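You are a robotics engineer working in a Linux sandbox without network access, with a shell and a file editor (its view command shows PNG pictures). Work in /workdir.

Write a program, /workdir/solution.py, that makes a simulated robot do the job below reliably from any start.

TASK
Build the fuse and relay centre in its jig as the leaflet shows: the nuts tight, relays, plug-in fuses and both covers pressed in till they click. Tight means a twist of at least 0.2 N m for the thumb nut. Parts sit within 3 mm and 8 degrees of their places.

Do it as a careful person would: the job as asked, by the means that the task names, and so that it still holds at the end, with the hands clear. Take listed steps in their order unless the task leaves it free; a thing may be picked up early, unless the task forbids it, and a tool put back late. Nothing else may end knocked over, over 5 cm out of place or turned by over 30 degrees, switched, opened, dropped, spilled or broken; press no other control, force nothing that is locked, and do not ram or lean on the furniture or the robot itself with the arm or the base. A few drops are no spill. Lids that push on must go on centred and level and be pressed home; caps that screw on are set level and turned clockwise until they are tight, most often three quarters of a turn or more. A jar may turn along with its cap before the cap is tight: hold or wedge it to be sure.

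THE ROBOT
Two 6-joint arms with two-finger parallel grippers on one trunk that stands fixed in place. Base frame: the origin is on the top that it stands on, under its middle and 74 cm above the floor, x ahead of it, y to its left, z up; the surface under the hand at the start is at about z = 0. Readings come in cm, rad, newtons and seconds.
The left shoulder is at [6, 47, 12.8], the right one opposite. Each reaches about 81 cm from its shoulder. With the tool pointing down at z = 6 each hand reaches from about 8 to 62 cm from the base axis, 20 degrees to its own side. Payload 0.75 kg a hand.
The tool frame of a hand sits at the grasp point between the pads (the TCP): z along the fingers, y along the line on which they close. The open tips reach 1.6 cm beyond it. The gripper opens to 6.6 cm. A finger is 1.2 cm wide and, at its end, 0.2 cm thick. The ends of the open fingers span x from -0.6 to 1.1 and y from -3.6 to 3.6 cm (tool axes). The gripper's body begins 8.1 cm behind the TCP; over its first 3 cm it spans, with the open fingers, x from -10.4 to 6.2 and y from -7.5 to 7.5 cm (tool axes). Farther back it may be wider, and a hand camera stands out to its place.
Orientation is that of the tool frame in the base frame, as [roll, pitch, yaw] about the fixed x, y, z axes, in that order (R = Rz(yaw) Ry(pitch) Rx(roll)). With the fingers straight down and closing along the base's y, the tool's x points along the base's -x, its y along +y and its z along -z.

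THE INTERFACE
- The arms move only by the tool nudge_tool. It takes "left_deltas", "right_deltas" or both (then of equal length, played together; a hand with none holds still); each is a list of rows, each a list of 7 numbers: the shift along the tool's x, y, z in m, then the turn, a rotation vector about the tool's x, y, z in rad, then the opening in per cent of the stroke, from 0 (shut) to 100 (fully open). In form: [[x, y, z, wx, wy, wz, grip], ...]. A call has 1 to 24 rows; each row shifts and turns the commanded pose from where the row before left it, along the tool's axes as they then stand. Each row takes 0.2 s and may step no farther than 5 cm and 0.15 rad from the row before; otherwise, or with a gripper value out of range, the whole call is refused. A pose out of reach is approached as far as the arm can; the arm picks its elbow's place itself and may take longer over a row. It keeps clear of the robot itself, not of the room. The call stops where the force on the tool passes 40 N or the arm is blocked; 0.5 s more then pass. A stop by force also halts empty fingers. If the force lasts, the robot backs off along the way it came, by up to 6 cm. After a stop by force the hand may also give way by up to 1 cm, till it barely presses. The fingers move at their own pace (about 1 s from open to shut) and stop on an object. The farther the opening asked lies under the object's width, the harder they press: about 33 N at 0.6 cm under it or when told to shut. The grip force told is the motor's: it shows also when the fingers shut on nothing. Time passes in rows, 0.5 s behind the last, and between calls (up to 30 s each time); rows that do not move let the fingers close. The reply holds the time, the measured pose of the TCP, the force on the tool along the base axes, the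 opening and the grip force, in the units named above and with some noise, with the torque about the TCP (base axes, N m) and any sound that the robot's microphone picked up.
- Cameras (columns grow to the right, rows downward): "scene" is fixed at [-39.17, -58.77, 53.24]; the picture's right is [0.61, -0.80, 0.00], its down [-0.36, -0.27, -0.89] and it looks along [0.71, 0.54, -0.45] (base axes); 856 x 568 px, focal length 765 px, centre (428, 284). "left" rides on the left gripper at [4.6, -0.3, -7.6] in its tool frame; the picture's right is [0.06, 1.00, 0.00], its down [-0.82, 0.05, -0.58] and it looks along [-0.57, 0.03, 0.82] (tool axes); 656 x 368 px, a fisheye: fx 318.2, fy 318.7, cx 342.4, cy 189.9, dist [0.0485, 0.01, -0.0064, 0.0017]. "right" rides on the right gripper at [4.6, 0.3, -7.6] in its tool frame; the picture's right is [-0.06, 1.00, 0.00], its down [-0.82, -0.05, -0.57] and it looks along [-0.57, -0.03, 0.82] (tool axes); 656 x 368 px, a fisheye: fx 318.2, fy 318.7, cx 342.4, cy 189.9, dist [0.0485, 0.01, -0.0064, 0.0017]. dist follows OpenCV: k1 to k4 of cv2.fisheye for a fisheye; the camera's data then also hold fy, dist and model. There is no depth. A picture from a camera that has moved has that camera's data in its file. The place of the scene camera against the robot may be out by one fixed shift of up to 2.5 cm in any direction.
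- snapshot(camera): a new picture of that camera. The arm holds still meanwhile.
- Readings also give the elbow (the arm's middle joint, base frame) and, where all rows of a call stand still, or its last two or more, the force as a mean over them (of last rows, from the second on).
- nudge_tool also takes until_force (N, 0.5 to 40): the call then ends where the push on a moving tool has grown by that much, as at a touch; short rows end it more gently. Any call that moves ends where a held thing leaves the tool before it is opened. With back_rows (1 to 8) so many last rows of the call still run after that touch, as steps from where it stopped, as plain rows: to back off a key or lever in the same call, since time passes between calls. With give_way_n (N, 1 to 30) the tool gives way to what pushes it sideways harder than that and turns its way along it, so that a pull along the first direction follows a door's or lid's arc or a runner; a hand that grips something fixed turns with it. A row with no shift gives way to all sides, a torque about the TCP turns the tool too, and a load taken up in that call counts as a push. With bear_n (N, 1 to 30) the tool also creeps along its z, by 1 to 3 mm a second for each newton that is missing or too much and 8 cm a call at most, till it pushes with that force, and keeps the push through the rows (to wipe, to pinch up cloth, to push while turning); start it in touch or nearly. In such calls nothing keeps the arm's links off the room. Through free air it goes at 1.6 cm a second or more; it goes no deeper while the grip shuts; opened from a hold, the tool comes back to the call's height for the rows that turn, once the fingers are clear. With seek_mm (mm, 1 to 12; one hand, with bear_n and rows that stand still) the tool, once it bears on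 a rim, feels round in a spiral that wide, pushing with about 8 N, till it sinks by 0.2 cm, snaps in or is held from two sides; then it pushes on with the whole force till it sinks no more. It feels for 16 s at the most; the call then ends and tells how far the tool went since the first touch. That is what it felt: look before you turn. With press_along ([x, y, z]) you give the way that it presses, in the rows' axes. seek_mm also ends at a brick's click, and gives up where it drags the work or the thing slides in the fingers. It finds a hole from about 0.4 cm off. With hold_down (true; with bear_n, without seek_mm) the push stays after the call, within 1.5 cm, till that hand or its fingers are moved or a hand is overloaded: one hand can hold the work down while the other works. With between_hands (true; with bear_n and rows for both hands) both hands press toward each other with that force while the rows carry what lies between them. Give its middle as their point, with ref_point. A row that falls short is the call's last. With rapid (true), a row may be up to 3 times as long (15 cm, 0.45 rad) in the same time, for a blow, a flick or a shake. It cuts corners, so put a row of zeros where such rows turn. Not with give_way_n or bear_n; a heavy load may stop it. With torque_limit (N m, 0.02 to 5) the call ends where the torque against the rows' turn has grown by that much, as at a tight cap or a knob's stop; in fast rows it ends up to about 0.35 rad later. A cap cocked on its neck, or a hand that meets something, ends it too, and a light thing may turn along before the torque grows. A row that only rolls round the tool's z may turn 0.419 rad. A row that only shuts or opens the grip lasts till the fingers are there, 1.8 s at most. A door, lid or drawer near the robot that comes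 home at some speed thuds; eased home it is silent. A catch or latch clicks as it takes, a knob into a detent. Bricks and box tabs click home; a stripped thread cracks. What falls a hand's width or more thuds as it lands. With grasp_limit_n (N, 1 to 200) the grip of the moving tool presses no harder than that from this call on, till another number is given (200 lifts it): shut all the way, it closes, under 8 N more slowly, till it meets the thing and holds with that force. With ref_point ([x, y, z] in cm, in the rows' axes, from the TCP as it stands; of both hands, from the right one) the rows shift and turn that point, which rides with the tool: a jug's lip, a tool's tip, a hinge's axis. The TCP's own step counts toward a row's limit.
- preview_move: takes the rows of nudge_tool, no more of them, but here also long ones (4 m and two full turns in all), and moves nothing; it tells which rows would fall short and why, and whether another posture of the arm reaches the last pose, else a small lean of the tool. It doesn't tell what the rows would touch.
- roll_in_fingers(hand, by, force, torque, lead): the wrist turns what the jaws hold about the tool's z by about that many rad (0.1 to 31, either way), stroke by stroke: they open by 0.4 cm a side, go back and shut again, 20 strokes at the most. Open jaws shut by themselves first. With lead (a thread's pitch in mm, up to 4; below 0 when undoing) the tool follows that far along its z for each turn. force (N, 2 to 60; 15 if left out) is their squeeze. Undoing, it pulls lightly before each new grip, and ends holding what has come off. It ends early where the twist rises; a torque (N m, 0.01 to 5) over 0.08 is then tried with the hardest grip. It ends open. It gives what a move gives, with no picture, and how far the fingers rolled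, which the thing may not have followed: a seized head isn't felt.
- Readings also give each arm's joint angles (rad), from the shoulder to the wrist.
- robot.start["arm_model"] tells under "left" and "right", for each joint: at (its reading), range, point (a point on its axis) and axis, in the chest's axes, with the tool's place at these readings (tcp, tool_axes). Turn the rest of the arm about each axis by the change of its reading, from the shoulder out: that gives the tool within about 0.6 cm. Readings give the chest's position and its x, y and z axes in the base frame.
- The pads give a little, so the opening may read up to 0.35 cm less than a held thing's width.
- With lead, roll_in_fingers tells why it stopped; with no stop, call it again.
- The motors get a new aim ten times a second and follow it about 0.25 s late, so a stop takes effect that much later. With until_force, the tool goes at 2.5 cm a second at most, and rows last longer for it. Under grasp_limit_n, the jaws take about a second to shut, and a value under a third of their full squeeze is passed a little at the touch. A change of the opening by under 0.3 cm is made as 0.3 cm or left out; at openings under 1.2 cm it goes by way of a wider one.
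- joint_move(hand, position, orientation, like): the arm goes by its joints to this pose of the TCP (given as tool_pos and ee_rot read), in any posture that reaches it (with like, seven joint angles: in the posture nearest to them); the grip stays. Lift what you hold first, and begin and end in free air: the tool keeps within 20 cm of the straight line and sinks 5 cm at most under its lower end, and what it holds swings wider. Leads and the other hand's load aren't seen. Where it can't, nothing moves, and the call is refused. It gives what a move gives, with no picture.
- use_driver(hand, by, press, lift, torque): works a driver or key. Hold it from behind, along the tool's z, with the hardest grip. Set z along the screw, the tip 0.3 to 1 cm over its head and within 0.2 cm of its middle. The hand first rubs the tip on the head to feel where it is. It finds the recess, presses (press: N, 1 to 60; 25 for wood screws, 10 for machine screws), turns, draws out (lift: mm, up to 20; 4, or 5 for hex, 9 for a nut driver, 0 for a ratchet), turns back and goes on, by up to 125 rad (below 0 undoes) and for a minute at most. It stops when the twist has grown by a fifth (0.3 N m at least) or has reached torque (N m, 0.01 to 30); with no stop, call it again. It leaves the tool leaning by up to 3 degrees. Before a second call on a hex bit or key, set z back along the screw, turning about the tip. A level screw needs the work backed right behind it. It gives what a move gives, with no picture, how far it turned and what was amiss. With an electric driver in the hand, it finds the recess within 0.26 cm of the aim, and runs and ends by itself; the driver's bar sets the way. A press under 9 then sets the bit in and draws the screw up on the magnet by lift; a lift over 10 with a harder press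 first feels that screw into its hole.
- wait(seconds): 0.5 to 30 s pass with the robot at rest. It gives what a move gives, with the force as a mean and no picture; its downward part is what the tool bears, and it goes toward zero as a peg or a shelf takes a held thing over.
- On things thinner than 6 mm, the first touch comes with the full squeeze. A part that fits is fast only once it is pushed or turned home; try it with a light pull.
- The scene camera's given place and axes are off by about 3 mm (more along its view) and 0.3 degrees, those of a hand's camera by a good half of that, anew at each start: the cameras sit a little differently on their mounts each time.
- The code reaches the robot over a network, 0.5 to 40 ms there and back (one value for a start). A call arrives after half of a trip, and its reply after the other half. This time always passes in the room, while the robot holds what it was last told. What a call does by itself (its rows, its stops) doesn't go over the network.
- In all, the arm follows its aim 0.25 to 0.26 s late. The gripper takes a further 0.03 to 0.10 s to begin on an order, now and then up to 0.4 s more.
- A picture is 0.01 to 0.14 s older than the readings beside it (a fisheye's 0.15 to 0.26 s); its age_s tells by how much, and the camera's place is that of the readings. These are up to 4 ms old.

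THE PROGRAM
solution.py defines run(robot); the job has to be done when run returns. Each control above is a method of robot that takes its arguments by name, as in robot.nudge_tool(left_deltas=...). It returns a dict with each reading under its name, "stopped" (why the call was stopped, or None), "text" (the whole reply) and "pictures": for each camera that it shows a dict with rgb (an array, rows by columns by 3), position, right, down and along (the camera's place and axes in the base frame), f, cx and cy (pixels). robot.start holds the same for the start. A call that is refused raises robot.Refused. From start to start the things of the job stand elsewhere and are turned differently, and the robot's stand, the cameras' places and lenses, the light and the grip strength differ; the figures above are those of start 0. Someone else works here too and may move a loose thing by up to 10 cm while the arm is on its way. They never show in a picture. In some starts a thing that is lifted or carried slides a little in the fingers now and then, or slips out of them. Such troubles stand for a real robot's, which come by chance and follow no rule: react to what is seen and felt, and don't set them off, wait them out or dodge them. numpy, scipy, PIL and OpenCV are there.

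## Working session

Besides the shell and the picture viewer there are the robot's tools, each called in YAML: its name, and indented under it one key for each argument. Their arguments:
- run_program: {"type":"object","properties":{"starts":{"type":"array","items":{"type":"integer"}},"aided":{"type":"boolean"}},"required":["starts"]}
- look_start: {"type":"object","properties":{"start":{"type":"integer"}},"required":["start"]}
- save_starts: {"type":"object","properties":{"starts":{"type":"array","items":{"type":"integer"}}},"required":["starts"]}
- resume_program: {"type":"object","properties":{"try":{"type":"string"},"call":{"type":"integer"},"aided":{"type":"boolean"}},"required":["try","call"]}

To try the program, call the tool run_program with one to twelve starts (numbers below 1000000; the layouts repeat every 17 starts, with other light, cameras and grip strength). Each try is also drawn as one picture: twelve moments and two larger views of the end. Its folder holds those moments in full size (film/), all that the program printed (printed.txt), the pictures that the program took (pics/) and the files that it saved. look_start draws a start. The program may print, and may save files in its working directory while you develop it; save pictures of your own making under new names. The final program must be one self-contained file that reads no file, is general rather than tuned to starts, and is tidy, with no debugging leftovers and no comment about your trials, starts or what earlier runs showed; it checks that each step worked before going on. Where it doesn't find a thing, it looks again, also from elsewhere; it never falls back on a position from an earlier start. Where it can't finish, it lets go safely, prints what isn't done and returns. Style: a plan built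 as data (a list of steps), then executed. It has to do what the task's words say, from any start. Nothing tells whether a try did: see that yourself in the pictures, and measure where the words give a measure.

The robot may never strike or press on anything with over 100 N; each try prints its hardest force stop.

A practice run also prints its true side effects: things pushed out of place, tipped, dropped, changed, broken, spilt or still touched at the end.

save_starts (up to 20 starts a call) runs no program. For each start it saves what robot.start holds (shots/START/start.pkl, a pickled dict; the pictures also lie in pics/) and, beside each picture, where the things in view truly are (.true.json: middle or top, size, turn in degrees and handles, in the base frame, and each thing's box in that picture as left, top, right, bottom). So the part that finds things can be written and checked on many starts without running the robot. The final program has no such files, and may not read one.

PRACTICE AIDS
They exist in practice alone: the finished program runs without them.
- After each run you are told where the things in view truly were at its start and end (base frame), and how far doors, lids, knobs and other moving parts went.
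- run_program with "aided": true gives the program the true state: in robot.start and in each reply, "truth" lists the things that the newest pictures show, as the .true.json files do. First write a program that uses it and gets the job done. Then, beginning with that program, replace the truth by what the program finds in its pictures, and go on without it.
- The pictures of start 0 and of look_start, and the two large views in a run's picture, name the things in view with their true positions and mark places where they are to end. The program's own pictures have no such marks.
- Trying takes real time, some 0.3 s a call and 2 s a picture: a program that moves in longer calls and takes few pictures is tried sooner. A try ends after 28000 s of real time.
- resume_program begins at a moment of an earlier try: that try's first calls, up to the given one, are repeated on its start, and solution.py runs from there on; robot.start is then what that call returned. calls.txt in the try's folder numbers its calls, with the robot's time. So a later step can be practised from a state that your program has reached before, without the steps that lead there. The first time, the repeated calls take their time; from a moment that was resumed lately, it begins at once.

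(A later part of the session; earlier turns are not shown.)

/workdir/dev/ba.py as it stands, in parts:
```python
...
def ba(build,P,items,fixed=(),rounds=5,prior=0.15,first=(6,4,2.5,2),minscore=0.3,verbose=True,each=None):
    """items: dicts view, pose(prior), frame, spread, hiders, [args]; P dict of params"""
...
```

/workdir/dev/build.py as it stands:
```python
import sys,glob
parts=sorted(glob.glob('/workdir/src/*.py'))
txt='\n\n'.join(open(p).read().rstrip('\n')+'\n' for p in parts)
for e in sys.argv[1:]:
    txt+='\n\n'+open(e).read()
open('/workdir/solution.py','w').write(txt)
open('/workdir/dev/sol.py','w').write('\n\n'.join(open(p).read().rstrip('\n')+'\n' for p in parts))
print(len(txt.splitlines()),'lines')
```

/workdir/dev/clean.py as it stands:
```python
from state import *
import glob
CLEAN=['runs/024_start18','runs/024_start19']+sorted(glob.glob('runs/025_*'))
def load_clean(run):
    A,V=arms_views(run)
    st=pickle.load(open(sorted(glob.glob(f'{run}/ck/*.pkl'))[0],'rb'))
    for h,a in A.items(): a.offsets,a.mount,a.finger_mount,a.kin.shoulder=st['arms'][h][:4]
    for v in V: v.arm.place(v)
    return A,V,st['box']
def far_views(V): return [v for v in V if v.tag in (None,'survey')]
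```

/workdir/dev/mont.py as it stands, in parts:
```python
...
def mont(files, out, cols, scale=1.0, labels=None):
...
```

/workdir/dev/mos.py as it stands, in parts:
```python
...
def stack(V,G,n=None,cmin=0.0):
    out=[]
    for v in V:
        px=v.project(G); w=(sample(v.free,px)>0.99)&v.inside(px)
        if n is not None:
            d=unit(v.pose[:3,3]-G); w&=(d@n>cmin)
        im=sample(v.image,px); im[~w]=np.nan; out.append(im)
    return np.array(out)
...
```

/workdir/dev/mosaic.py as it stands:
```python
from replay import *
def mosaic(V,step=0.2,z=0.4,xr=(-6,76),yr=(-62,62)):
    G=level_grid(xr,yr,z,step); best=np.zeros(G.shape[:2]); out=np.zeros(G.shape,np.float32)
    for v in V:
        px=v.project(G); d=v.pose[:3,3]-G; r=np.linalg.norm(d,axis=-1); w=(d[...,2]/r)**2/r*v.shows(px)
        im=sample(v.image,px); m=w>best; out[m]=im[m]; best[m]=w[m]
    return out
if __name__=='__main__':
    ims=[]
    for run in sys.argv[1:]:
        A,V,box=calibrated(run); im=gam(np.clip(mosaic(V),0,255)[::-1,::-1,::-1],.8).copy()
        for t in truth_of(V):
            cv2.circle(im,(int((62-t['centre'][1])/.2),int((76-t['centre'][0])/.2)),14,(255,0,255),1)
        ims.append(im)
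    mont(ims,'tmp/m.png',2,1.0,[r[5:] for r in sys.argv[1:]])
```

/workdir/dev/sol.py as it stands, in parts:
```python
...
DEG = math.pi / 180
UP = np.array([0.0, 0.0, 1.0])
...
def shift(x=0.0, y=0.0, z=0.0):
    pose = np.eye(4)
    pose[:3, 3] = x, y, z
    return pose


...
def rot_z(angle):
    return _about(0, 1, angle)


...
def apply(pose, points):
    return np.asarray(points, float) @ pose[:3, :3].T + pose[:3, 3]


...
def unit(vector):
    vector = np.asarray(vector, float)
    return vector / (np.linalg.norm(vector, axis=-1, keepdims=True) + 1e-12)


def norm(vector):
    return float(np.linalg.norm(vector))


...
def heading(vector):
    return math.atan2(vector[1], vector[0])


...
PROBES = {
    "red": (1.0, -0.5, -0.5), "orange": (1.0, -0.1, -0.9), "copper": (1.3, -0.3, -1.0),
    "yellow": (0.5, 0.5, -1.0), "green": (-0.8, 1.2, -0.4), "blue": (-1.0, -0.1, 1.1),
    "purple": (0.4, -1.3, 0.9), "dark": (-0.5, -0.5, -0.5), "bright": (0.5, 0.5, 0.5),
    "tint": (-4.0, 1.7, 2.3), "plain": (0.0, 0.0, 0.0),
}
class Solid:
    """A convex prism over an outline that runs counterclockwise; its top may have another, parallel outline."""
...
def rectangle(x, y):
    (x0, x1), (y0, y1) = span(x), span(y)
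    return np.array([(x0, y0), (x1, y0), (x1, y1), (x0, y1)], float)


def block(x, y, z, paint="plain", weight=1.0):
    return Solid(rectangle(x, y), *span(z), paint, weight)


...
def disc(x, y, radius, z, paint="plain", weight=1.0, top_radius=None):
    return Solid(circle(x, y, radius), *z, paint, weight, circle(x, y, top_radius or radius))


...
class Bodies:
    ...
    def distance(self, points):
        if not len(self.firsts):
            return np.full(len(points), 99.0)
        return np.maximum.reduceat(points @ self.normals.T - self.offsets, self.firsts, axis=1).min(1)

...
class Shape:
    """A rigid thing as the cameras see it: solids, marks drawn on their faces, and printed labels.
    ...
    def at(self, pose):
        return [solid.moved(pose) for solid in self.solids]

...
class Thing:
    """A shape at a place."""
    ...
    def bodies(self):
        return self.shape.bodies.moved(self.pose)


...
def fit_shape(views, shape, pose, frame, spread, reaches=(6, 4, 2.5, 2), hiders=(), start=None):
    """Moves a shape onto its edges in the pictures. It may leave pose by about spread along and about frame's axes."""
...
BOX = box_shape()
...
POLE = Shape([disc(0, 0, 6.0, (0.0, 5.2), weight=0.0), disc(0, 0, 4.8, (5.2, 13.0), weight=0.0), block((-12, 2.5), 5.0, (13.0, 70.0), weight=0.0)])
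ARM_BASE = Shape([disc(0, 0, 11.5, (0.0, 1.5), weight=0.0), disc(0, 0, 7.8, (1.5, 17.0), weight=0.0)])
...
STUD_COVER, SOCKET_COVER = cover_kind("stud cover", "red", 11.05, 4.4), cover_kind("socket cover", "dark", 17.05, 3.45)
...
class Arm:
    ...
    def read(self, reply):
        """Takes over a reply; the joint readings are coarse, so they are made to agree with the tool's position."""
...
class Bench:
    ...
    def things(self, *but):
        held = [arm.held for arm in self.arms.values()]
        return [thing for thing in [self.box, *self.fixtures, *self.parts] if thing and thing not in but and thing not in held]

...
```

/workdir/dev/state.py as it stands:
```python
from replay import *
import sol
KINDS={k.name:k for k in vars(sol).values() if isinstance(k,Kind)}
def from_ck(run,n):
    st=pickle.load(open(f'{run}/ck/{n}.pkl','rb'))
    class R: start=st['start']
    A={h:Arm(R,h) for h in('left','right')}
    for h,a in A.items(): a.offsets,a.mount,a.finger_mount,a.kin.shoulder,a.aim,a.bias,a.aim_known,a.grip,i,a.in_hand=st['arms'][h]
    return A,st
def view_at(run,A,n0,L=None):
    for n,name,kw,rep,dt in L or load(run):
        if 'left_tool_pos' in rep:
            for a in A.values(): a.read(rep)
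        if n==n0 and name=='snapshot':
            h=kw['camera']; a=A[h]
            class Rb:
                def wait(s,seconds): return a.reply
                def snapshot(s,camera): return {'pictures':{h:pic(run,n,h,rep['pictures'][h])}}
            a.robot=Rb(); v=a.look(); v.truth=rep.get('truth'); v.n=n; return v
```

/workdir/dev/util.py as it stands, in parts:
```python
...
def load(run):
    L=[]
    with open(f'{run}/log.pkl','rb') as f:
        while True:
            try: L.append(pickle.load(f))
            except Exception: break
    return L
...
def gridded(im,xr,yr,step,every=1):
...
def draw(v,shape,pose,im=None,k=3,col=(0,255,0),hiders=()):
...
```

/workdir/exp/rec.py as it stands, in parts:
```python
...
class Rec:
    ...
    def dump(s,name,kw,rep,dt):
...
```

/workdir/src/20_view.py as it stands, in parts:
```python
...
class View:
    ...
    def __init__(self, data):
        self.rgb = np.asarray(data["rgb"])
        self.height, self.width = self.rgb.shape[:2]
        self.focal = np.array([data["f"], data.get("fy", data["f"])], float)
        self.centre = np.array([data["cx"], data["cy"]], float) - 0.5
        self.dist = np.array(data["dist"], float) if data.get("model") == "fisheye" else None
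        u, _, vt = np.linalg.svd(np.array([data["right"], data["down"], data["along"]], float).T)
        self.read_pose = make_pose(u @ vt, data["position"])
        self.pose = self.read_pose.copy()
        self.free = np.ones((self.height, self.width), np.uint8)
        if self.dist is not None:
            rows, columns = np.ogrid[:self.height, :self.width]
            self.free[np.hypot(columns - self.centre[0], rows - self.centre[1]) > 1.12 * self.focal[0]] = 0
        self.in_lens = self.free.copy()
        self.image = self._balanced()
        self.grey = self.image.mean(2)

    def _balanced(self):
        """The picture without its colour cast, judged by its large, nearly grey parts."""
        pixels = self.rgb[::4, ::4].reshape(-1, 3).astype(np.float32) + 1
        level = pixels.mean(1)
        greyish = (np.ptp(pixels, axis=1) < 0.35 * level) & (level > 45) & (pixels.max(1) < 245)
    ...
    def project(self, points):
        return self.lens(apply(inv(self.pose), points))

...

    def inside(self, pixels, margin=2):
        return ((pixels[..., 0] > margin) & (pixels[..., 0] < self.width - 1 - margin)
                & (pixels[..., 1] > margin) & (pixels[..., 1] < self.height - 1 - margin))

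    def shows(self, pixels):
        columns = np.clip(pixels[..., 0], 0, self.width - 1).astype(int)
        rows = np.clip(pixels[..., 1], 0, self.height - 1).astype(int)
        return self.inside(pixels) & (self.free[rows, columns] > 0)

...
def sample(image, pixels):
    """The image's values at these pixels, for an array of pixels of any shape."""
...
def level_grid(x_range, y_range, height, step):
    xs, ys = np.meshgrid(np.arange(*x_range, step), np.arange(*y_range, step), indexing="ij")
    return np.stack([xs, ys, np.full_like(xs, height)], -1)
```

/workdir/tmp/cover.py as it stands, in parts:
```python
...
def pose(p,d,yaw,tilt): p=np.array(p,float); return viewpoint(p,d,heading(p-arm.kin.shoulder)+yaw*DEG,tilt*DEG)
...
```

View /workdir/tmp/m.png

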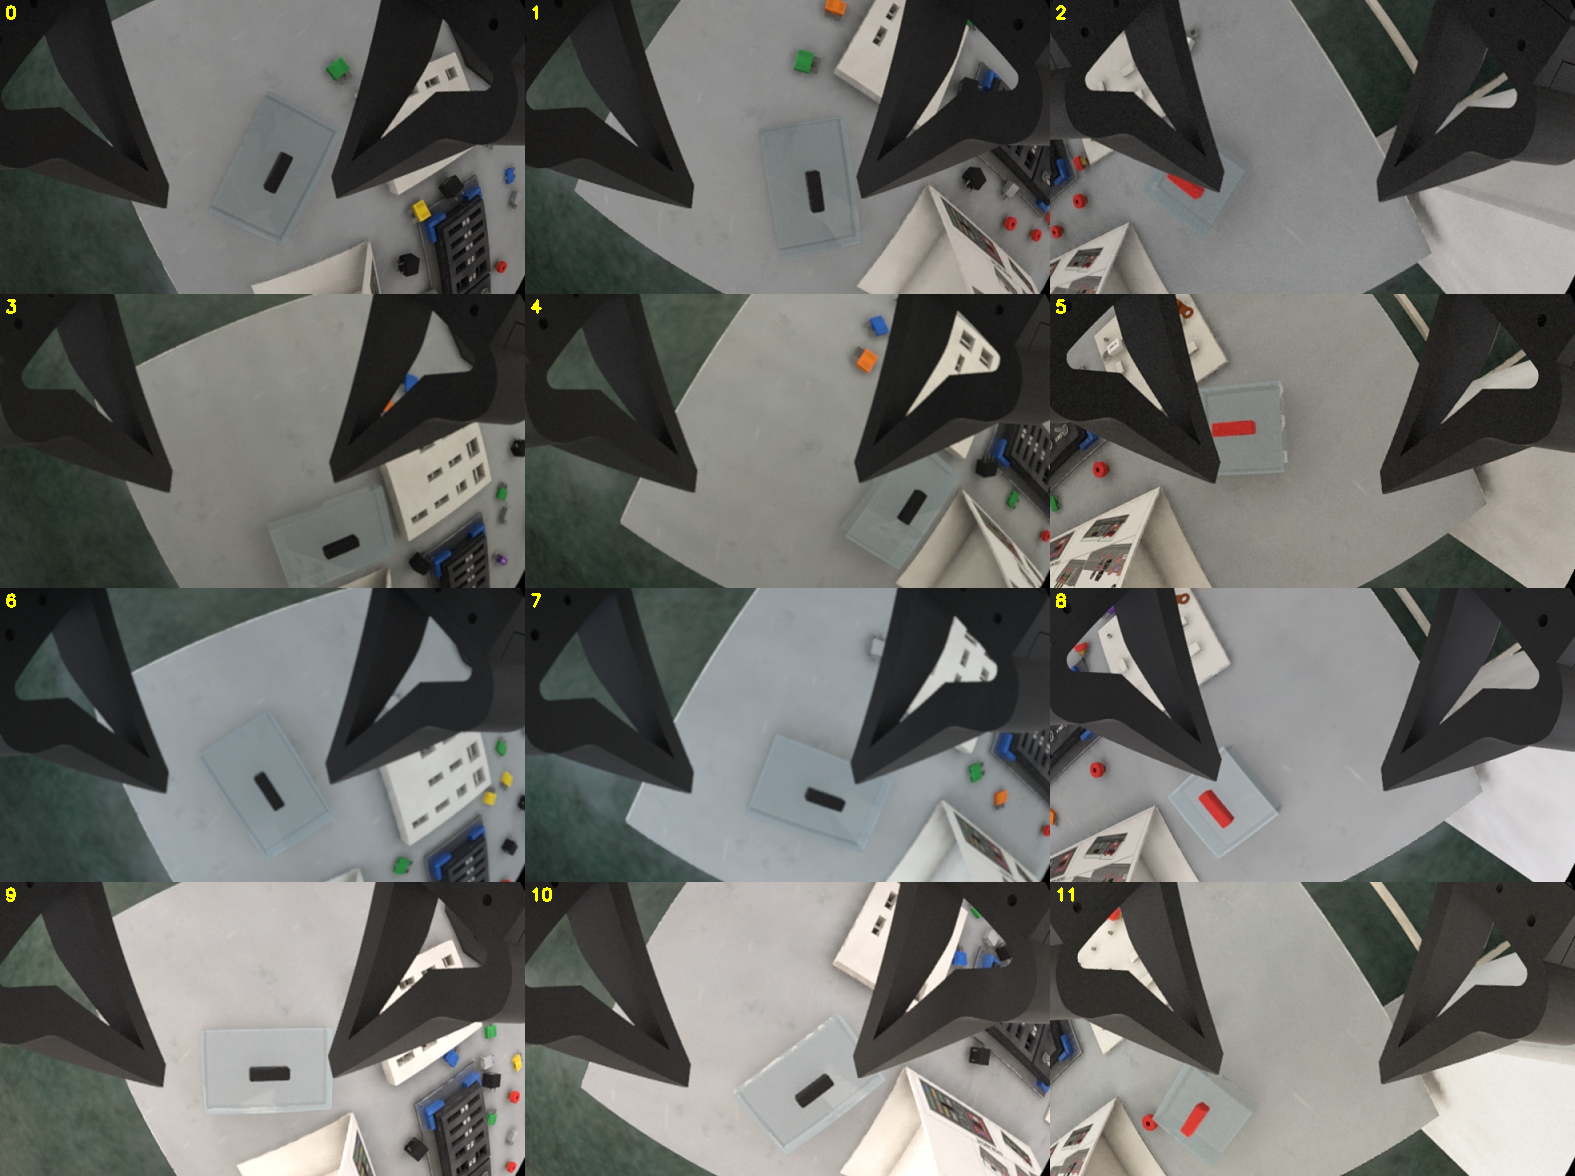

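```bash
cd /workdir; cat dev/ba.py; export OMP_NUM_THREADS=1 OPENBLAS_NUM_THREADS=1; cat > src/62_find.py <<'EOF'
# ---------------------------------------------------------------- finding things on the table

TABLE = (-3.0, 72.0), (-58.0, 58.0)


def level_slopes(views, grid, paint):
    """How steeply a paint rises across a level grid along x and y, as most pictures have it."""
    total, count = np.zeros(grid.shape[:2] + (2,), np.float32), np.zeros(grid.shape[:2], np.float32)
    for view in views:
        pixels = view.project(grid)
        known = cv2.erode(view.shows(pixels).astype(np.float32), np.ones((5, 5))) * (view.steepness(grid) > 0.4)
        amount = cv2.GaussianBlur(sample(view.logarithm, pixels) @ np.float32(PROBES[paint]), (0, 0), 0.8)
        slope = np.stack(np.gradient(amount), -1)
        total += slope * (known / (np.linalg.norm(slope, axis=-1) + 0.04))[..., None]
        count += known
    return total / (count[..., None] + 1.0)


def search_outline(slopes, grid, size, yaws):
    """The likeliest poses of a rectangle toward whose inside the slopes rise."""
    step = grid[1, 0, 0] - grid[0, 0, 0]
    reach = int(norm(size) / 2 / step) + 3
    around = level_grid((-reach, reach + 1), (-reach, reach + 1), 0.0, 1.0) * step
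    matches = []
    for yaw in yaws:
        inside = np.clip(np.min(np.array(size) / 2 - np.abs(apply(rot_z(-yaw), around)[..., :2]), -1) / (2 * step), -1, 1)
        match = sum(cv2.filter2D(slopes[..., k], -1, np.float32(kernel), borderType=cv2.BORDER_CONSTANT)
                    for k, kernel in enumerate(np.gradient(inside)))
        place = np.unravel_index(np.argmax(match), match.shape)
        matches.append((match[place] * step / (4 * sum(size)), shift(*grid[place][:2]) @ rot_z(yaw)))
    return sorted(matches, key=lambda match: -match[0])
EOF
python3 - <<'EOF'
import re
p='/workdir/src/20_view.py'; s=open(p).read()
s=s.replace("""        self.grey = self.image.mean(2)
""","""        self.grey = self.image.mean(2)

    @property
    def logarithm(self):
        return np.log(self.image + 8)
""")
s=s.replace("""    def inside(self, pixels""","""    def steepness(self, points):
        \"\"\"The sine of the angle at which the camera looks down on points.\"\"\"
        return unit(self.pose[:3, 3] - points)[..., 2]

    def inside(self, pixels""")
open(p,'w').write(s)
EOF
python3 dev/build.py; cat > tmp/f1.py <<'EOF'
import sys,time; sys.path.insert(0,'/workdir/dev')
from clean import *
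from mosaic import mosaic
ims=[];out={}
for run in CLEAN:
    A,V,box=load_clean(run); F=far_views(V); t=time.time()
    res={}
    for name,size,z,paint,yaws in (('leaf',(19,42),0.15,'bright',range(-30,31,2)),('pegs',(20.9,18.9),0.8,'bright',range(-90,90,3)),('tray',(21.7,16.3),2.3,'bright',range(-90,90,3)),('c1',(11.05,11.05),3.0,'tint',range(0,90,5)),('c2',(11.05,17.05),2.5,'tint',range(0,180,5))):
        G=level_grid(*TABLE,z,0.35); S=level_slopes(F,G,paint); M=search_outline(S,G,size,np.array(yaws)*DEG)
        res[name]=M[0][1]
        print(run[5:],name,'%.2f'%M[0][0],M[0][1][:2,3].round(1),round(heading(M[0][1][:,0])/DEG),end=' | ')
        if run==CLEAN[1]: ims.append(np.clip(128+np.dstack([S,0*S[...,0]])*200,0,255).astype(np.uint8)[::-1,::-1].copy())
    print('%.1fs'%(time.time()-t)); out[run]=res
pickle.dump(out,open('data/fix0.pkl','wb'))
mont(ims,'tmp/m.png',3,1.5,list('abcde'))
EOF
python3 tmp/f1.py | sed 's/02[45]_start//g'
```

```text
import sys; sys.path.insert(0,'/workdir/dev')
from util import *; from sol import *
from scipy.spatial import cKDTree
def ba(build,P,items,fixed=(),rounds=5,prior=0.15,first=(6,4,2.5,2),minscore=0.3,verbose=True,each=None):
    """items: dicts view, pose(prior), frame, spread, hiders, [args]; P dict of params"""
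    keys=[k for k in P if k not in fixed]; P=dict(P); P0=dict(P)
    for rnd in range(rounds):
        H=np.eye(len(keys))/prior**2; g=np.array([P0[k]-P[k] for k in keys])/prior**2; cache={}; sc=[]
        for it in items:
            a=it.get('args',())
            if a not in cache:
                S=build(P,*a); D=[]
                for k in keys:
                    for e in (1e-4,-1e-4):
                        S2=build({**P,k:P[k]+e},*a)
                        if len(S2.points)==len(S.points): break
                    D.append((np.vstack([S2.points,S2.labels[:,:3]])-np.vstack([S.points,S.labels[:,:3]]))/e)
                cache[a]=(S,np.array(D),cKDTree(np.vstack([S.points,S.labels[:,:3]])))
            S,D,tree=cache[a]; v=it['view']; hid=it.get('hiders',())
            f=fit_shape([v],S,it['pose'],it['frame'],it['spread'],first if rnd==0 else (3,2),hid,start=it.get('fit')); it['fit']=f.pose; it['f']=f; it['S']=S; sc.append(f.score)
            if f.score<minscore: continue
            tr=[trace_edges(v,S,f.pose,4 if rnd<2 else 2.5,hid),trace_labels(v,S,f.pose,hid)]
            pts,ac,off,w,cl=(np.concatenate(p) for p in zip(*tr)); idx=tree.query(apply(inv(f.pose),pts))[1]
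            px=v.project(pts); sl=np.stack([((v.project(pts+0.01*ax)-px)*ac).sum(1)/0.01 for ax in np.eye(3)],1)
            F=it['frame']; sf=sl@F[:3,:3]; Jp=np.hstack([sf,np.cross(apply(inv(F),pts),sf)])
            Jm=np.einsum('knc,nc->nk',D[:,idx],sl@f.pose[:3,:3]); t=w*cl/(1+(off/(2 if rnd<2 else 1.2))**2)
            St=np.diag(1/np.square(it['spread'])); gone=to_twist(inv(F)@f.pose@inv(it['pose'])@F)
            A=Jp.T@(Jp*t[:,None])+St; B=Jp.T@(Jm*t[:,None]); bp=Jp.T@(t*off)-St@gone
            H+=Jm.T@(Jm*t[:,None])-B.T@np.linalg.solve(A,B); g+=Jm.T@(t*off)-B.T@np.linalg.solve(A,bp)
        d=np.linalg.solve(H,g)
        for k,x in zip(keys,d): P[k]+=x*(1.0)
        if verbose: print(rnd,'score',np.round(np.percentile(sc,[10,50,90]),2),'maxstep',abs(d).max().round(3),flush=True)
    print({k:round(float(v),2) for k,v in P.items()})
    return P
1459 lines
18 leaf 0.25 [59.  -4.8] -4 | 18 pegs 0.49 [28.9 24.3] -3 | 18 tray 0.51 [ 31.  -38.4] 0 | 18 c1 0.24 [ 59.3 -39.4] 40 | 18 c2 0.25 [ 56.9 -41.2] 130 | 3.1s
19 leaf 0.28 [13.8  2.6] -2 | 19 pegs 0.41 [29.9 34.1] 3 | 19 tray 0.53 [ 31.7 -27.9] 0 | 19 c1 0.29 [ 56.5 -26.8] 85 | 19 c2 0.31 [ 53.4 -26.5] 85 | 2.8s
20 leaf 0.27 [47.8  7.8] 0 | 20 pegs 0.49 [30.6 34.8] 0 | 20 tray 0.52 [ 31.  -27.9] 0 | 20 c1 0.21 [ 59.  -41.9] 10 | 20 c2 0.23 [ 58.6 -38.7] 10 | 2.7s
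21 leaf 0.21 [38.  -6.2] 2 | 21 pegs 0.45 [31. 25.] 0 | 21 tray 0.49 [ 32.  -37.3] 0 | 21 c1 0.28 [ 61.8 -40.8] 70 | 21 c2 0.29 [ 59.  -39.4] 70 | 2.6s
22 leaf 0.26 [13.1  7.5] 0 | 22 pegs 0.45 [31.7 34.1] 0 | 22 tray 0.54 [ 30.6 -28.6] 0 | 22 c1 0.26 [ 60.  -34.5] 65 | 22 c2 0.26 [ 61.8 -31.4] 155 | 2.8s
23 leaf 0.25 [12.8 -7.6] 2 | 23 pegs 0.49 [30.3 24.3] -3 | 23 tray 0.52 [ 31.3 -37.7] 0 | 23 c1 0.27 [ 58.6 -35.6] 15 | 23 c2 0.27 [ 55.8 -36.3] 105 | 2.7s
24 leaf 0.23 [13.5  8.2] 0 | 24 pegs 0.50 [35.2 26.4] 6 | 24 tray 0.51 [ 31.3 -38.4] 0 | 24 c1 0.22 [51.6 31.3] 0 | 24 c2 0.23 [ 56.9 -50.3] 175 | 2.7s
26 leaf 0.31 [14.2 16.2] 2 | 26 pegs 0.48 [31.3 34.8] 0 | 26 tray 0.55 [ 30.6 -27.5] 0 | 26 c1 0.26 [54.8 42.8] 35 | 26 c2 0.26 [ 62.1 -32.4] 15 | 2.7s
27 leaf 0.26 [14.5 15.2] 2 | 27 pegs 0.50 [32.  28.1] 3 | 27 tray 0.50 [ 31.  -33.1] 0 | 27 c1 0.24 [ 56.9 -50.3] 40 | 27 c2 0.25 [ 54.8 -47.8] 40 | 2.7s
28 leaf 0.23 [61.4 -6.2] 4 | 28 pegs 0.48 [31.7 24.3] 0 | 28 tray 0.54 [ 31.3 -38.4] 0 | 28 c1 0.24 [ 50.9 -43.6] 0 | 28 c2 0.22 [ 50.9 -40.1] 0 | 2.6s
29 leaf 0.25 [59.   4.7] 4 | 29 pegs 0.50 [35.2 37.2] 3 | 29 tray 0.51 [ 31.  -28.2] 0 | 29 c1 0.25 [ 57.6 -36.3] 20 | 29 c2 0.29 [ 56.9 -33.1] 20 | 2.7s
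30 leaf 0.26 [ 12.1 -15.6] -12 | 30 pegs 0.52 [20.1 26.7] 15 | 30 tray 0.50 [ 30.6 -38. ] 0 | 30 c1 0.24 [ 64.9 -39.4] 75 | 30 c2 0.25 [ 61.8 -38.4] 75 | 2.5s
```

View /workdir/tmp/m.png

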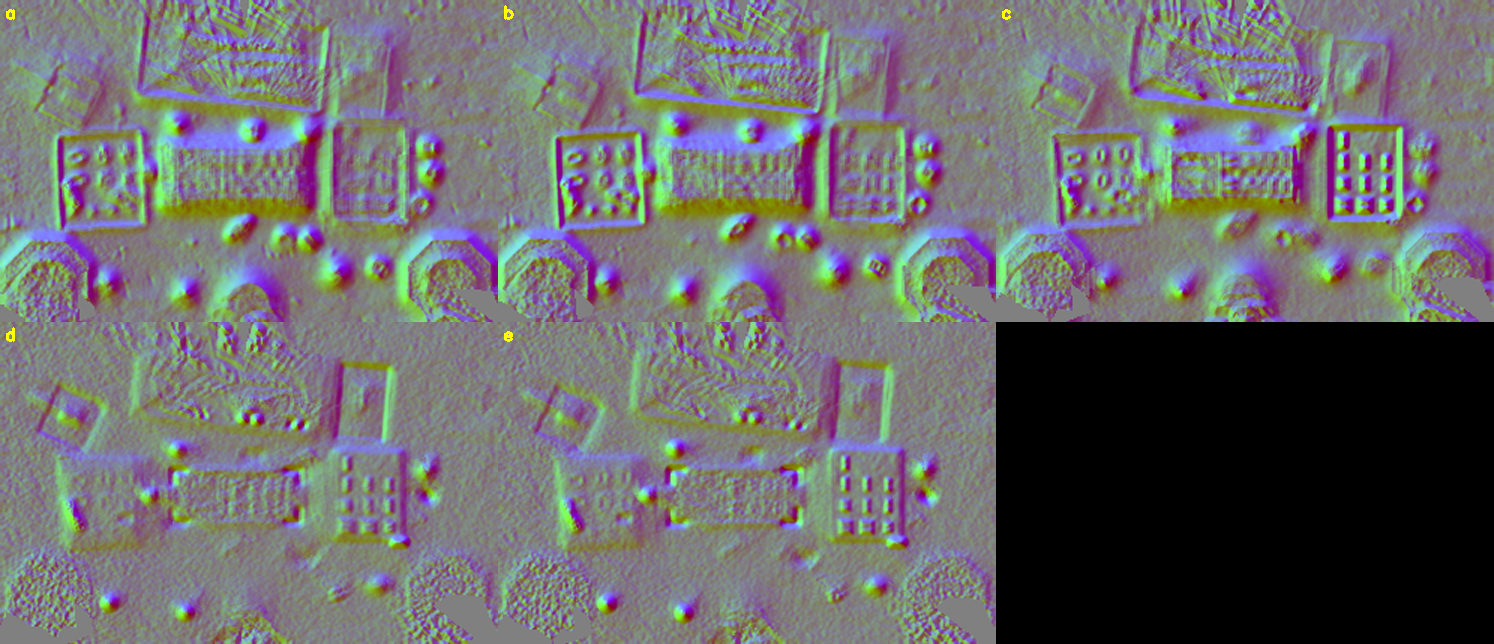

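```bash
cd /workdir; export OMP_NUM_THREADS=1 OPENBLAS_NUM_THREADS=1; cat > src/62_find.py <<'EOF'
# ---------------------------------------------------------------- finding things on the table

TABLE = (-3.0, 72.0), (-58.0, 58.0)


def level_slopes(views, grid, paint):
    """Where a paint rises sharply on a level grid, along x and y, as most pictures have it."""
    total, count = np.zeros(grid.shape[:2] + (2,), np.float32), np.zeros(grid.shape[:2], np.float32)
    for view in views:
        pixels = view.project(grid)
        known = cv2.erode(view.shows(pixels).astype(np.float32), np.ones((5, 5))) * (view.steepness(grid) > 0.4)
        amount = cv2.GaussianBlur(sample(view.logarithm, pixels) @ np.float32(PROBES[paint]), (0, 0), 0.8)
        slope = np.stack(np.gradient(amount), -1)
        total += slope * (known / (np.linalg.norm(slope, axis=-1) + 0.06))[..., None]
        count += known
    total /= count[..., None] + 1.0
    return total - cv2.GaussianBlur(total, (0, 0), 3.0)


def search_outlines(views, solids, yaws, region, things):
    """The likeliest poses on the table for a thing, by the level, centred rectangles on top of its solids."""
    step, fields = 0.3, []
    for solid in solids:
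        corner = solid.corners.max(0)
        grid = level_grid(*region, corner[2], step)
        fields.append((level_slopes(views, grid, solid.paint), corner[:2]))
    floor = (grid * (1, 1, 0) + 0.2 * UP)[::3, ::3]
    taken = np.min([thing.bodies.distance(floor.reshape(-1, 3)) for thing in things], axis=0).reshape(floor.shape[:2]) < 0.7
    free = 1 - cv2.resize(np.float32(taken), grid.shape[1::-1])
    matches = []
    for yaw in yaws:
        match = np.zeros(grid.shape[:2], np.float32)
        for slopes, half in fields:
            reach = int(norm(half) / step) + 3
            around = apply(rot_z(-yaw), level_grid((-reach, reach + 1), (-reach, reach + 1), 0.0, 1.0) * step)
            inside = np.clip(np.min(half - np.abs(around[..., :2]), -1) / (1.5 * step), -1, 1)
            for k, kernel in enumerate(np.gradient(inside / half.sum())):
                match += cv2.filter2D(slopes[..., k] * free, -1, np.float32(kernel), borderType=cv2.BORDER_CONSTANT)
        place = np.unravel_index(np.argmax(match * free), match.shape)
        matches.append((match[place] * step / 8, shift(*grid[place][:2]) @ rot_z(yaw)))
    return sorted(matches, key=lambda match: -match[0])
EOF
python3 dev/build.py; cat > tmp/f1.py <<'EOF'
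import sys,time; sys.path.insert(0,'/workdir/dev')
from clean import *
from mosaic import mosaic
ims=[];out={}
for run in CLEAN:
    A,V,box=load_clean(run); F=far_views(V); t=time.time()
    res={}; things=[Thing(BOX,box),Thing(POLE,np.eye(4))]+[Thing(ARM_BASE,shift(6,47*s)) for s in (1,-1)]
    for name,solids,yaws in (('tray',[block(21.7,16.3,(0,2.3),'bright')],range(-90,90,3)),('pegs',[block(20.9,18.9,(0,.8),'bright')],range(-90,90,3)),('leaf',[block(19,42,(0,.3),'bright')],range(-30,31,2)),('c1',STUD_COVER.shape.at(shift(z=2.2)),range(0,180,5)),('c2',SOCKET_COVER.shape.at(shift(z=1.72)),range(0,180,5))):
        M=search_outlines(F,solids,np.array(yaws)*DEG,TABLE,things)
        res[name]=M[0][1]; things.append(Thing(Shape(solids),M[0][1]))
        print(name,'%.2f'%M[0][0],M[0][1][:2,3].round(1),round(heading(M[0][1][:,0])/DEG),end=' | ')
    print('%.1fs'%(time.time()-t)); out[run]=res
pickle.dump(out,open('data/fix0.pkl','wb'))
EOF
python3 tmp/f1.py | sed 's/02[45]_start//g'
```

```text
1469 lines
tray 0.32 [ 30.9 -38.2] 0 | pegs 0.38 [28.8 24.2] -3 | leaf 0.20 [58.8 -4.6] -4 | c1 0.45 [51.  32.9] 115 | c2 0.49 [ 56.7 -41.5] 130 | 5.0s
tray 0.31 [ 31.8 -28. ] 0 | pegs 0.30 [30.  34.1] 3 | leaf 0.16 [57.9  3.5] -6 | c1 0.38 [49.8 41.6] 155 | c2 0.37 [ 53.1 -26.8] 85 | 4.9s
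tray 0.31 [ 31.2 -28. ] 0 | pegs 0.34 [30.6 34.7] 0 | leaf 0.21 [61.2  0.8] -4 | c1 0.40 [57.3 34.4] 100 | c2 0.42 [ 58.5 -38.8] 10 | 5.0s
tray 0.33 [ 32.1 -37.3] 0 | pegs 0.33 [30.9 25.1] 0 | leaf 0.16 [58.8 -6.7] 0 | c1 0.40 [57.9 29.9] 25 | c2 0.52 [ 58.5 -39.7] 65 | 5.0s
tray 0.31 [ 30.9 -28.6] 0 | pegs 0.36 [31.8 33.8] 0 | leaf 0.20 [59.4  3.2] 0 | c1 0.55 [58.8 42.8] 25 | c2 0.44 [ 61.5 -31.6] 155 | 5.0s
tray 0.34 [ 31.2 -37.9] 0 | pegs 0.35 [30.3 24.2] -3 | leaf 0.18 [61.8 -5.5] -4 | c1 0.43 [51.9 29. ] 20 | c2 0.48 [ 55.5 -36.4] 105 | 4.6s
tray 0.33 [ 31.5 -38.5] 0 | pegs 0.35 [35.4 26.3] 6 | leaf 0.17 [60.9 -4.9] -4 | c1 0.41 [57.6 31.7] 5 | c2 0.52 [ 56.7 -50.5] 175 | 4.5s
tray 0.33 [ 30.6 -27.7] 0 | pegs 0.33 [31.2 35. ] 0 | leaf 0.20 [59.4  7.4] 14 | c1 0.53 [54.6 43.1] 30 | c2 0.39 [ 61.5 -32.8] 15 | 4.5s
tray 0.31 [ 30.9 -33.1] 0 | pegs 0.34 [32.1 28.1] 3 | leaf 0.17 [59.1  6.5] 0 | c1 0.48 [55.5 38.6] 15 | c2 0.57 [ 54.9 -48.1] 40 | 4.9s
tray 0.33 [ 31.5 -38.2] 0 | pegs 0.32 [31.5 24.2] 0 | leaf 0.17 [61.2 -6.1] 4 | c1 0.38 [56.4 28.1] 10 | c2 0.39 [ 50.7 -40.6] 0 | 4.8s
tray 0.29 [ 30.9 -28. ] 0 | pegs 0.37 [35.1 37.1] 3 | leaf 0.22 [58.8  4.7] 4 | c1 0.55 [55.5 41.9] 75 | c2 0.40 [ 56.4 -33.4] 20 | 4.6s
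tray 0.32 [ 30.9 -38.2] 0 | pegs 0.35 [20.1 26.6] 15 | leaf 0.18 [58.5 -6.4] 8 | c1 0.48 [45.3 26.6] 150 | c2 0.48 [ 61.2 -38.5] 75 | 4.8s
```

```bash
cd /workdir; export OMP_NUM_THREADS=1 OPENBLAS_NUM_THREADS=1; cat > tmp/f2.py <<'EOF'
import sys,time; sys.path.insert(0,'/workdir/dev')
from clean import *
D=pickle.load(open('data/fix0.pkl','rb'))
acc={}
for run in CLEAN[:9]:
    A,V,box=load_clean(run); F=V
    for name,size,z,zs in (('tray',(21.7,16.3),2.3,(2.3,)),('pegs',(20.9,18.9),.8,(.8,1.5,2.0))):
        S=Shape([block(*size,(0,z),'bright')]); T=D[run][name]
        f=fit_shape(far_views(V),S,T,T,[.5,.5,.02,.002,.002,.05],(5,3,2,2)); T=f.pose; D[run][name]=T
        for zz in zs:
            G=level_grid((-12,12),(-11,11),zz,0.04); P=apply(T,G)
            for v in F:
                if v.steepness(T[:3,3])<.75: continue
                px=v.project(P); w=v.shows(px)/norm(v.pose[:3,3]-T[:3,3])**2
                a=acc.setdefault((name,zz),[0,0]); a[0]=a[0]+sample(v.grey,px)*w/np.median(v.grey[v.free>0]); a[1]=a[1]+w
pickle.dump(D,open('data/fix1.pkl','wb'))
ims=[]
for k,(s,w) in acc.items():
    g=s/(w+1e-9); lo,hi=np.percentile(g,(1,99.5)); g=np.uint8(np.clip((g-lo)/(hi-lo),0,1)*255)
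    ims.append(gridded(np.dstack([g]*3),(-12,12),(-11,11),0.04))
mont(ims,'tmp/m.png',2,1.2,[str(k) for k in acc])
EOF
python3 tmp/f2.py
```

```text
(no output)
```

View /workdir/tmp/m.png

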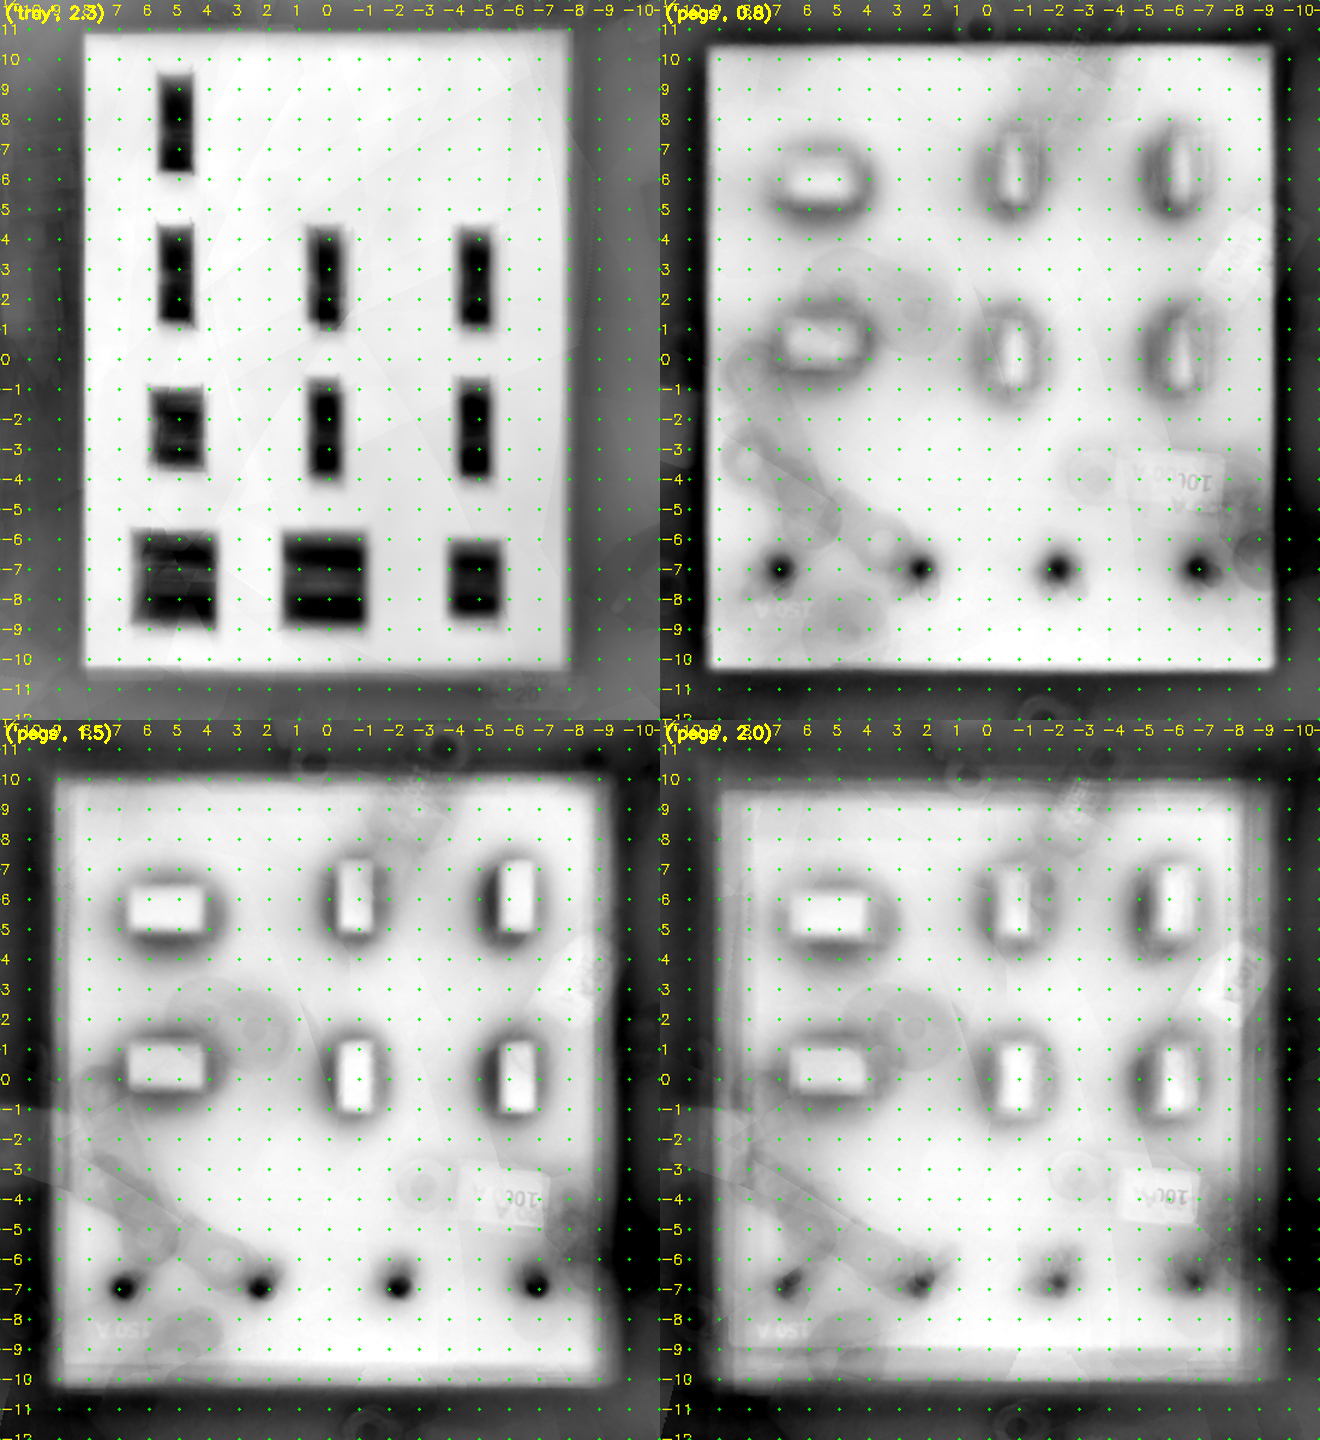

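```bash
cd /workdir; export OMP_NUM_THREADS=1 OPENBLAS_NUM_THREADS=1; cat > tmp/f3.py <<'EOF'
import sys,time; sys.path.insert(0,'/workdir/dev')
from clean import *
from ba import ba
D=pickle.load(open('data/fix1.pkl','rb'))
class O:
    def __init__(s,p): s.__dict__=p
def tray(p):
    a=O(p); marks=[]
    sizes={0:(a.pl,a.pw),1:(a.ml,a.mw),2:(a.fl,a.fw)}
    for i,k in enumerate([0,0,1,1,2,2,2,2,2,2]):
        marks.append((rectangle(*sizes[k])+(a.x0+a.dx*(i//3),a.y0-a.dy*(i%3)),a.h,'dark',1))
    return Shape([block(a.L,a.W,(0,a.h),'bright')],marks,step=0.5037)
def pegs(p):
    a=O(p); S=[block(a.L,a.W,(0,a.h),'bright')]
    for x in (a.bx0,a.bx1): S.append(Solid(rectangle(a.bl,a.bw)+(x,a.by),a.h,a.bh,'bright'))
    for x in (a.sx0,a.sx1):
        for y in (a.sy0,a.sy1): S.append(Solid(rectangle(a.sl,a.sw)+(x,y),a.h,a.sh,'bright'))
    for k in (-1.5,-.5,.5,1.5): S.append(disc(a.px,k*a.pd,a.pr,(a.h,a.ph),'dark'))
    return Shape(S,step=0.4037)
def leaf(p):
    a=O(p); x0=-a.D/2+a.o
    return Shape([block(a.D,a.W,(0,a.h),'bright'),Solid(rectangle((x0,x0+.3),a.BW),a.h,a.H,'bright',top_outline=rectangle((x0+a.B,x0+a.B+.3),a.BW))],step=0.7037)
VS={}
for run in CLEAN[:7]:
    A,V,box=load_clean(run); VS[run]=[v for i,v in enumerate(V) if v.tag in(None,'survey') or i%3==0]
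    for v in VS[run]: del v.rgb
for name,build,P,rad,pr in (('tray',tray,dict(L=21.2,W=16.2,h=2.3,x0=-7.6,y0=5.0,dx=5.1,dy=5.0,pl=3.1,pw=2.9,ml=2.6,mw=1.8,fl=3.3,fw=1.2),40,.3),
   ('pegs',pegs,dict(L=20.8,W=18.9,h=.8,bx0=5.7,bx1=.45,by=5.35,bl=1.6,bw=2.55,bh=1.6,sx0=6.05,sx1=.05,sy0=-.9,sy1=-6.25,sl=2.5,sw=1.2,sh=1.6,px=-7,pd=4.6,pr=.33,ph=1.7),35,.3),
   ('leaf',leaf,dict(D=19,W=42,h=.3,o=.2,BW=42,H=26,B=14.8),70,2)):
    items=[]
    for run,V in VS.items():
        T=D[run][name]; S=build(P); near=[v for v in V if norm(v.pose[:3,3]-T[:3,3])<rad]
        T=fit_shape(near,S,T,T,[.5,.5,.02,.002,.002,.05],(8,5,3,2)).pose
        items+=[dict(view=v,pose=T,frame=T,spread=[.15,.15,.04,.002,.002,.004]) for v in near]
    ba(build,P,items,rounds=5,prior=pr,first=(10,6,3) if name=='leaf' else (4,3,2),minscore=.25)
    if name=='leaf':
        it=sorted(items,key=lambda i:-i['f'].seen)[:60:7]
        ims=[]
        for i in it:
            v=i['view']; v.rgb=np.uint8(np.clip(v.image,0,255)); ims.append(draw(v,i['S'],i['fit'],k=1)[::-1,::-1].copy())
        mont(ims,'tmp/m.png',3,.85,['%.2f'%i['f'].score for i in it])
EOF
python3 tmp/f3.py
```

```text
0 score [0.   0.66 0.84] maxstep 0.175
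1 score [0.   0.68 0.9 ] maxstep 0.018
2 score [0.  0.7 0.9] maxstep 0.004
3 score [0.  0.7 0.9] maxstep 0.001
4 score [0.  0.7 0.9] maxstep 0.0
{'L': 21.02, 'W': 16.01, 'h': 2.36, 'x0': -7.5, 'y0': 5.01, 'dx': 5.0, 'dy': 5.0, 'pl': 3.09, 'pw': 2.88, 'ml': 2.5, 'mw': 1.79, 'fl': 3.18, 'fw': 1.18}
0 score [0.   0.54 0.76] maxstep 0.163
1 score [0.   0.58 0.78] maxstep 0.064
2 score [0.   0.58 0.77] maxstep 0.035
3 score [0.   0.59 0.77] maxstep 0.032
4 score [0.   0.59 0.77] maxstep 0.023
{'L': 20.9, 'W': 18.89, 'h': 0.74, 'bx0': 5.65, 'bx1': 0.42, 'by': 5.42, 'bl': 1.53, 'bw': 2.38, 'bh': 1.46, 'sx0': 6.05, 'sx1': 0.01, 'sy0': -0.83, 'sy1': -6.21, 'sl': 2.3, 'sw': 1.11, 'sh': 1.47, 'px': -7.0, 'pd': 4.62, 'pr': 0.32, 'ph': 1.53}
0 score [0.   0.43 0.64] maxstep 0.229
1 score [0.   0.69 0.89] maxstep 0.142
2 score [0.   0.72 0.94] maxstep 0.173
3 score [0.   0.71 0.94] maxstep 0.214
4 score [0.   0.72 0.94] maxstep 0.155
{'D': 18.48, 'W': 42.12, 'h': 0.17, 'o': -0.16, 'BW': 42.17, 'H': 26.11, 'B': 14.49}
```

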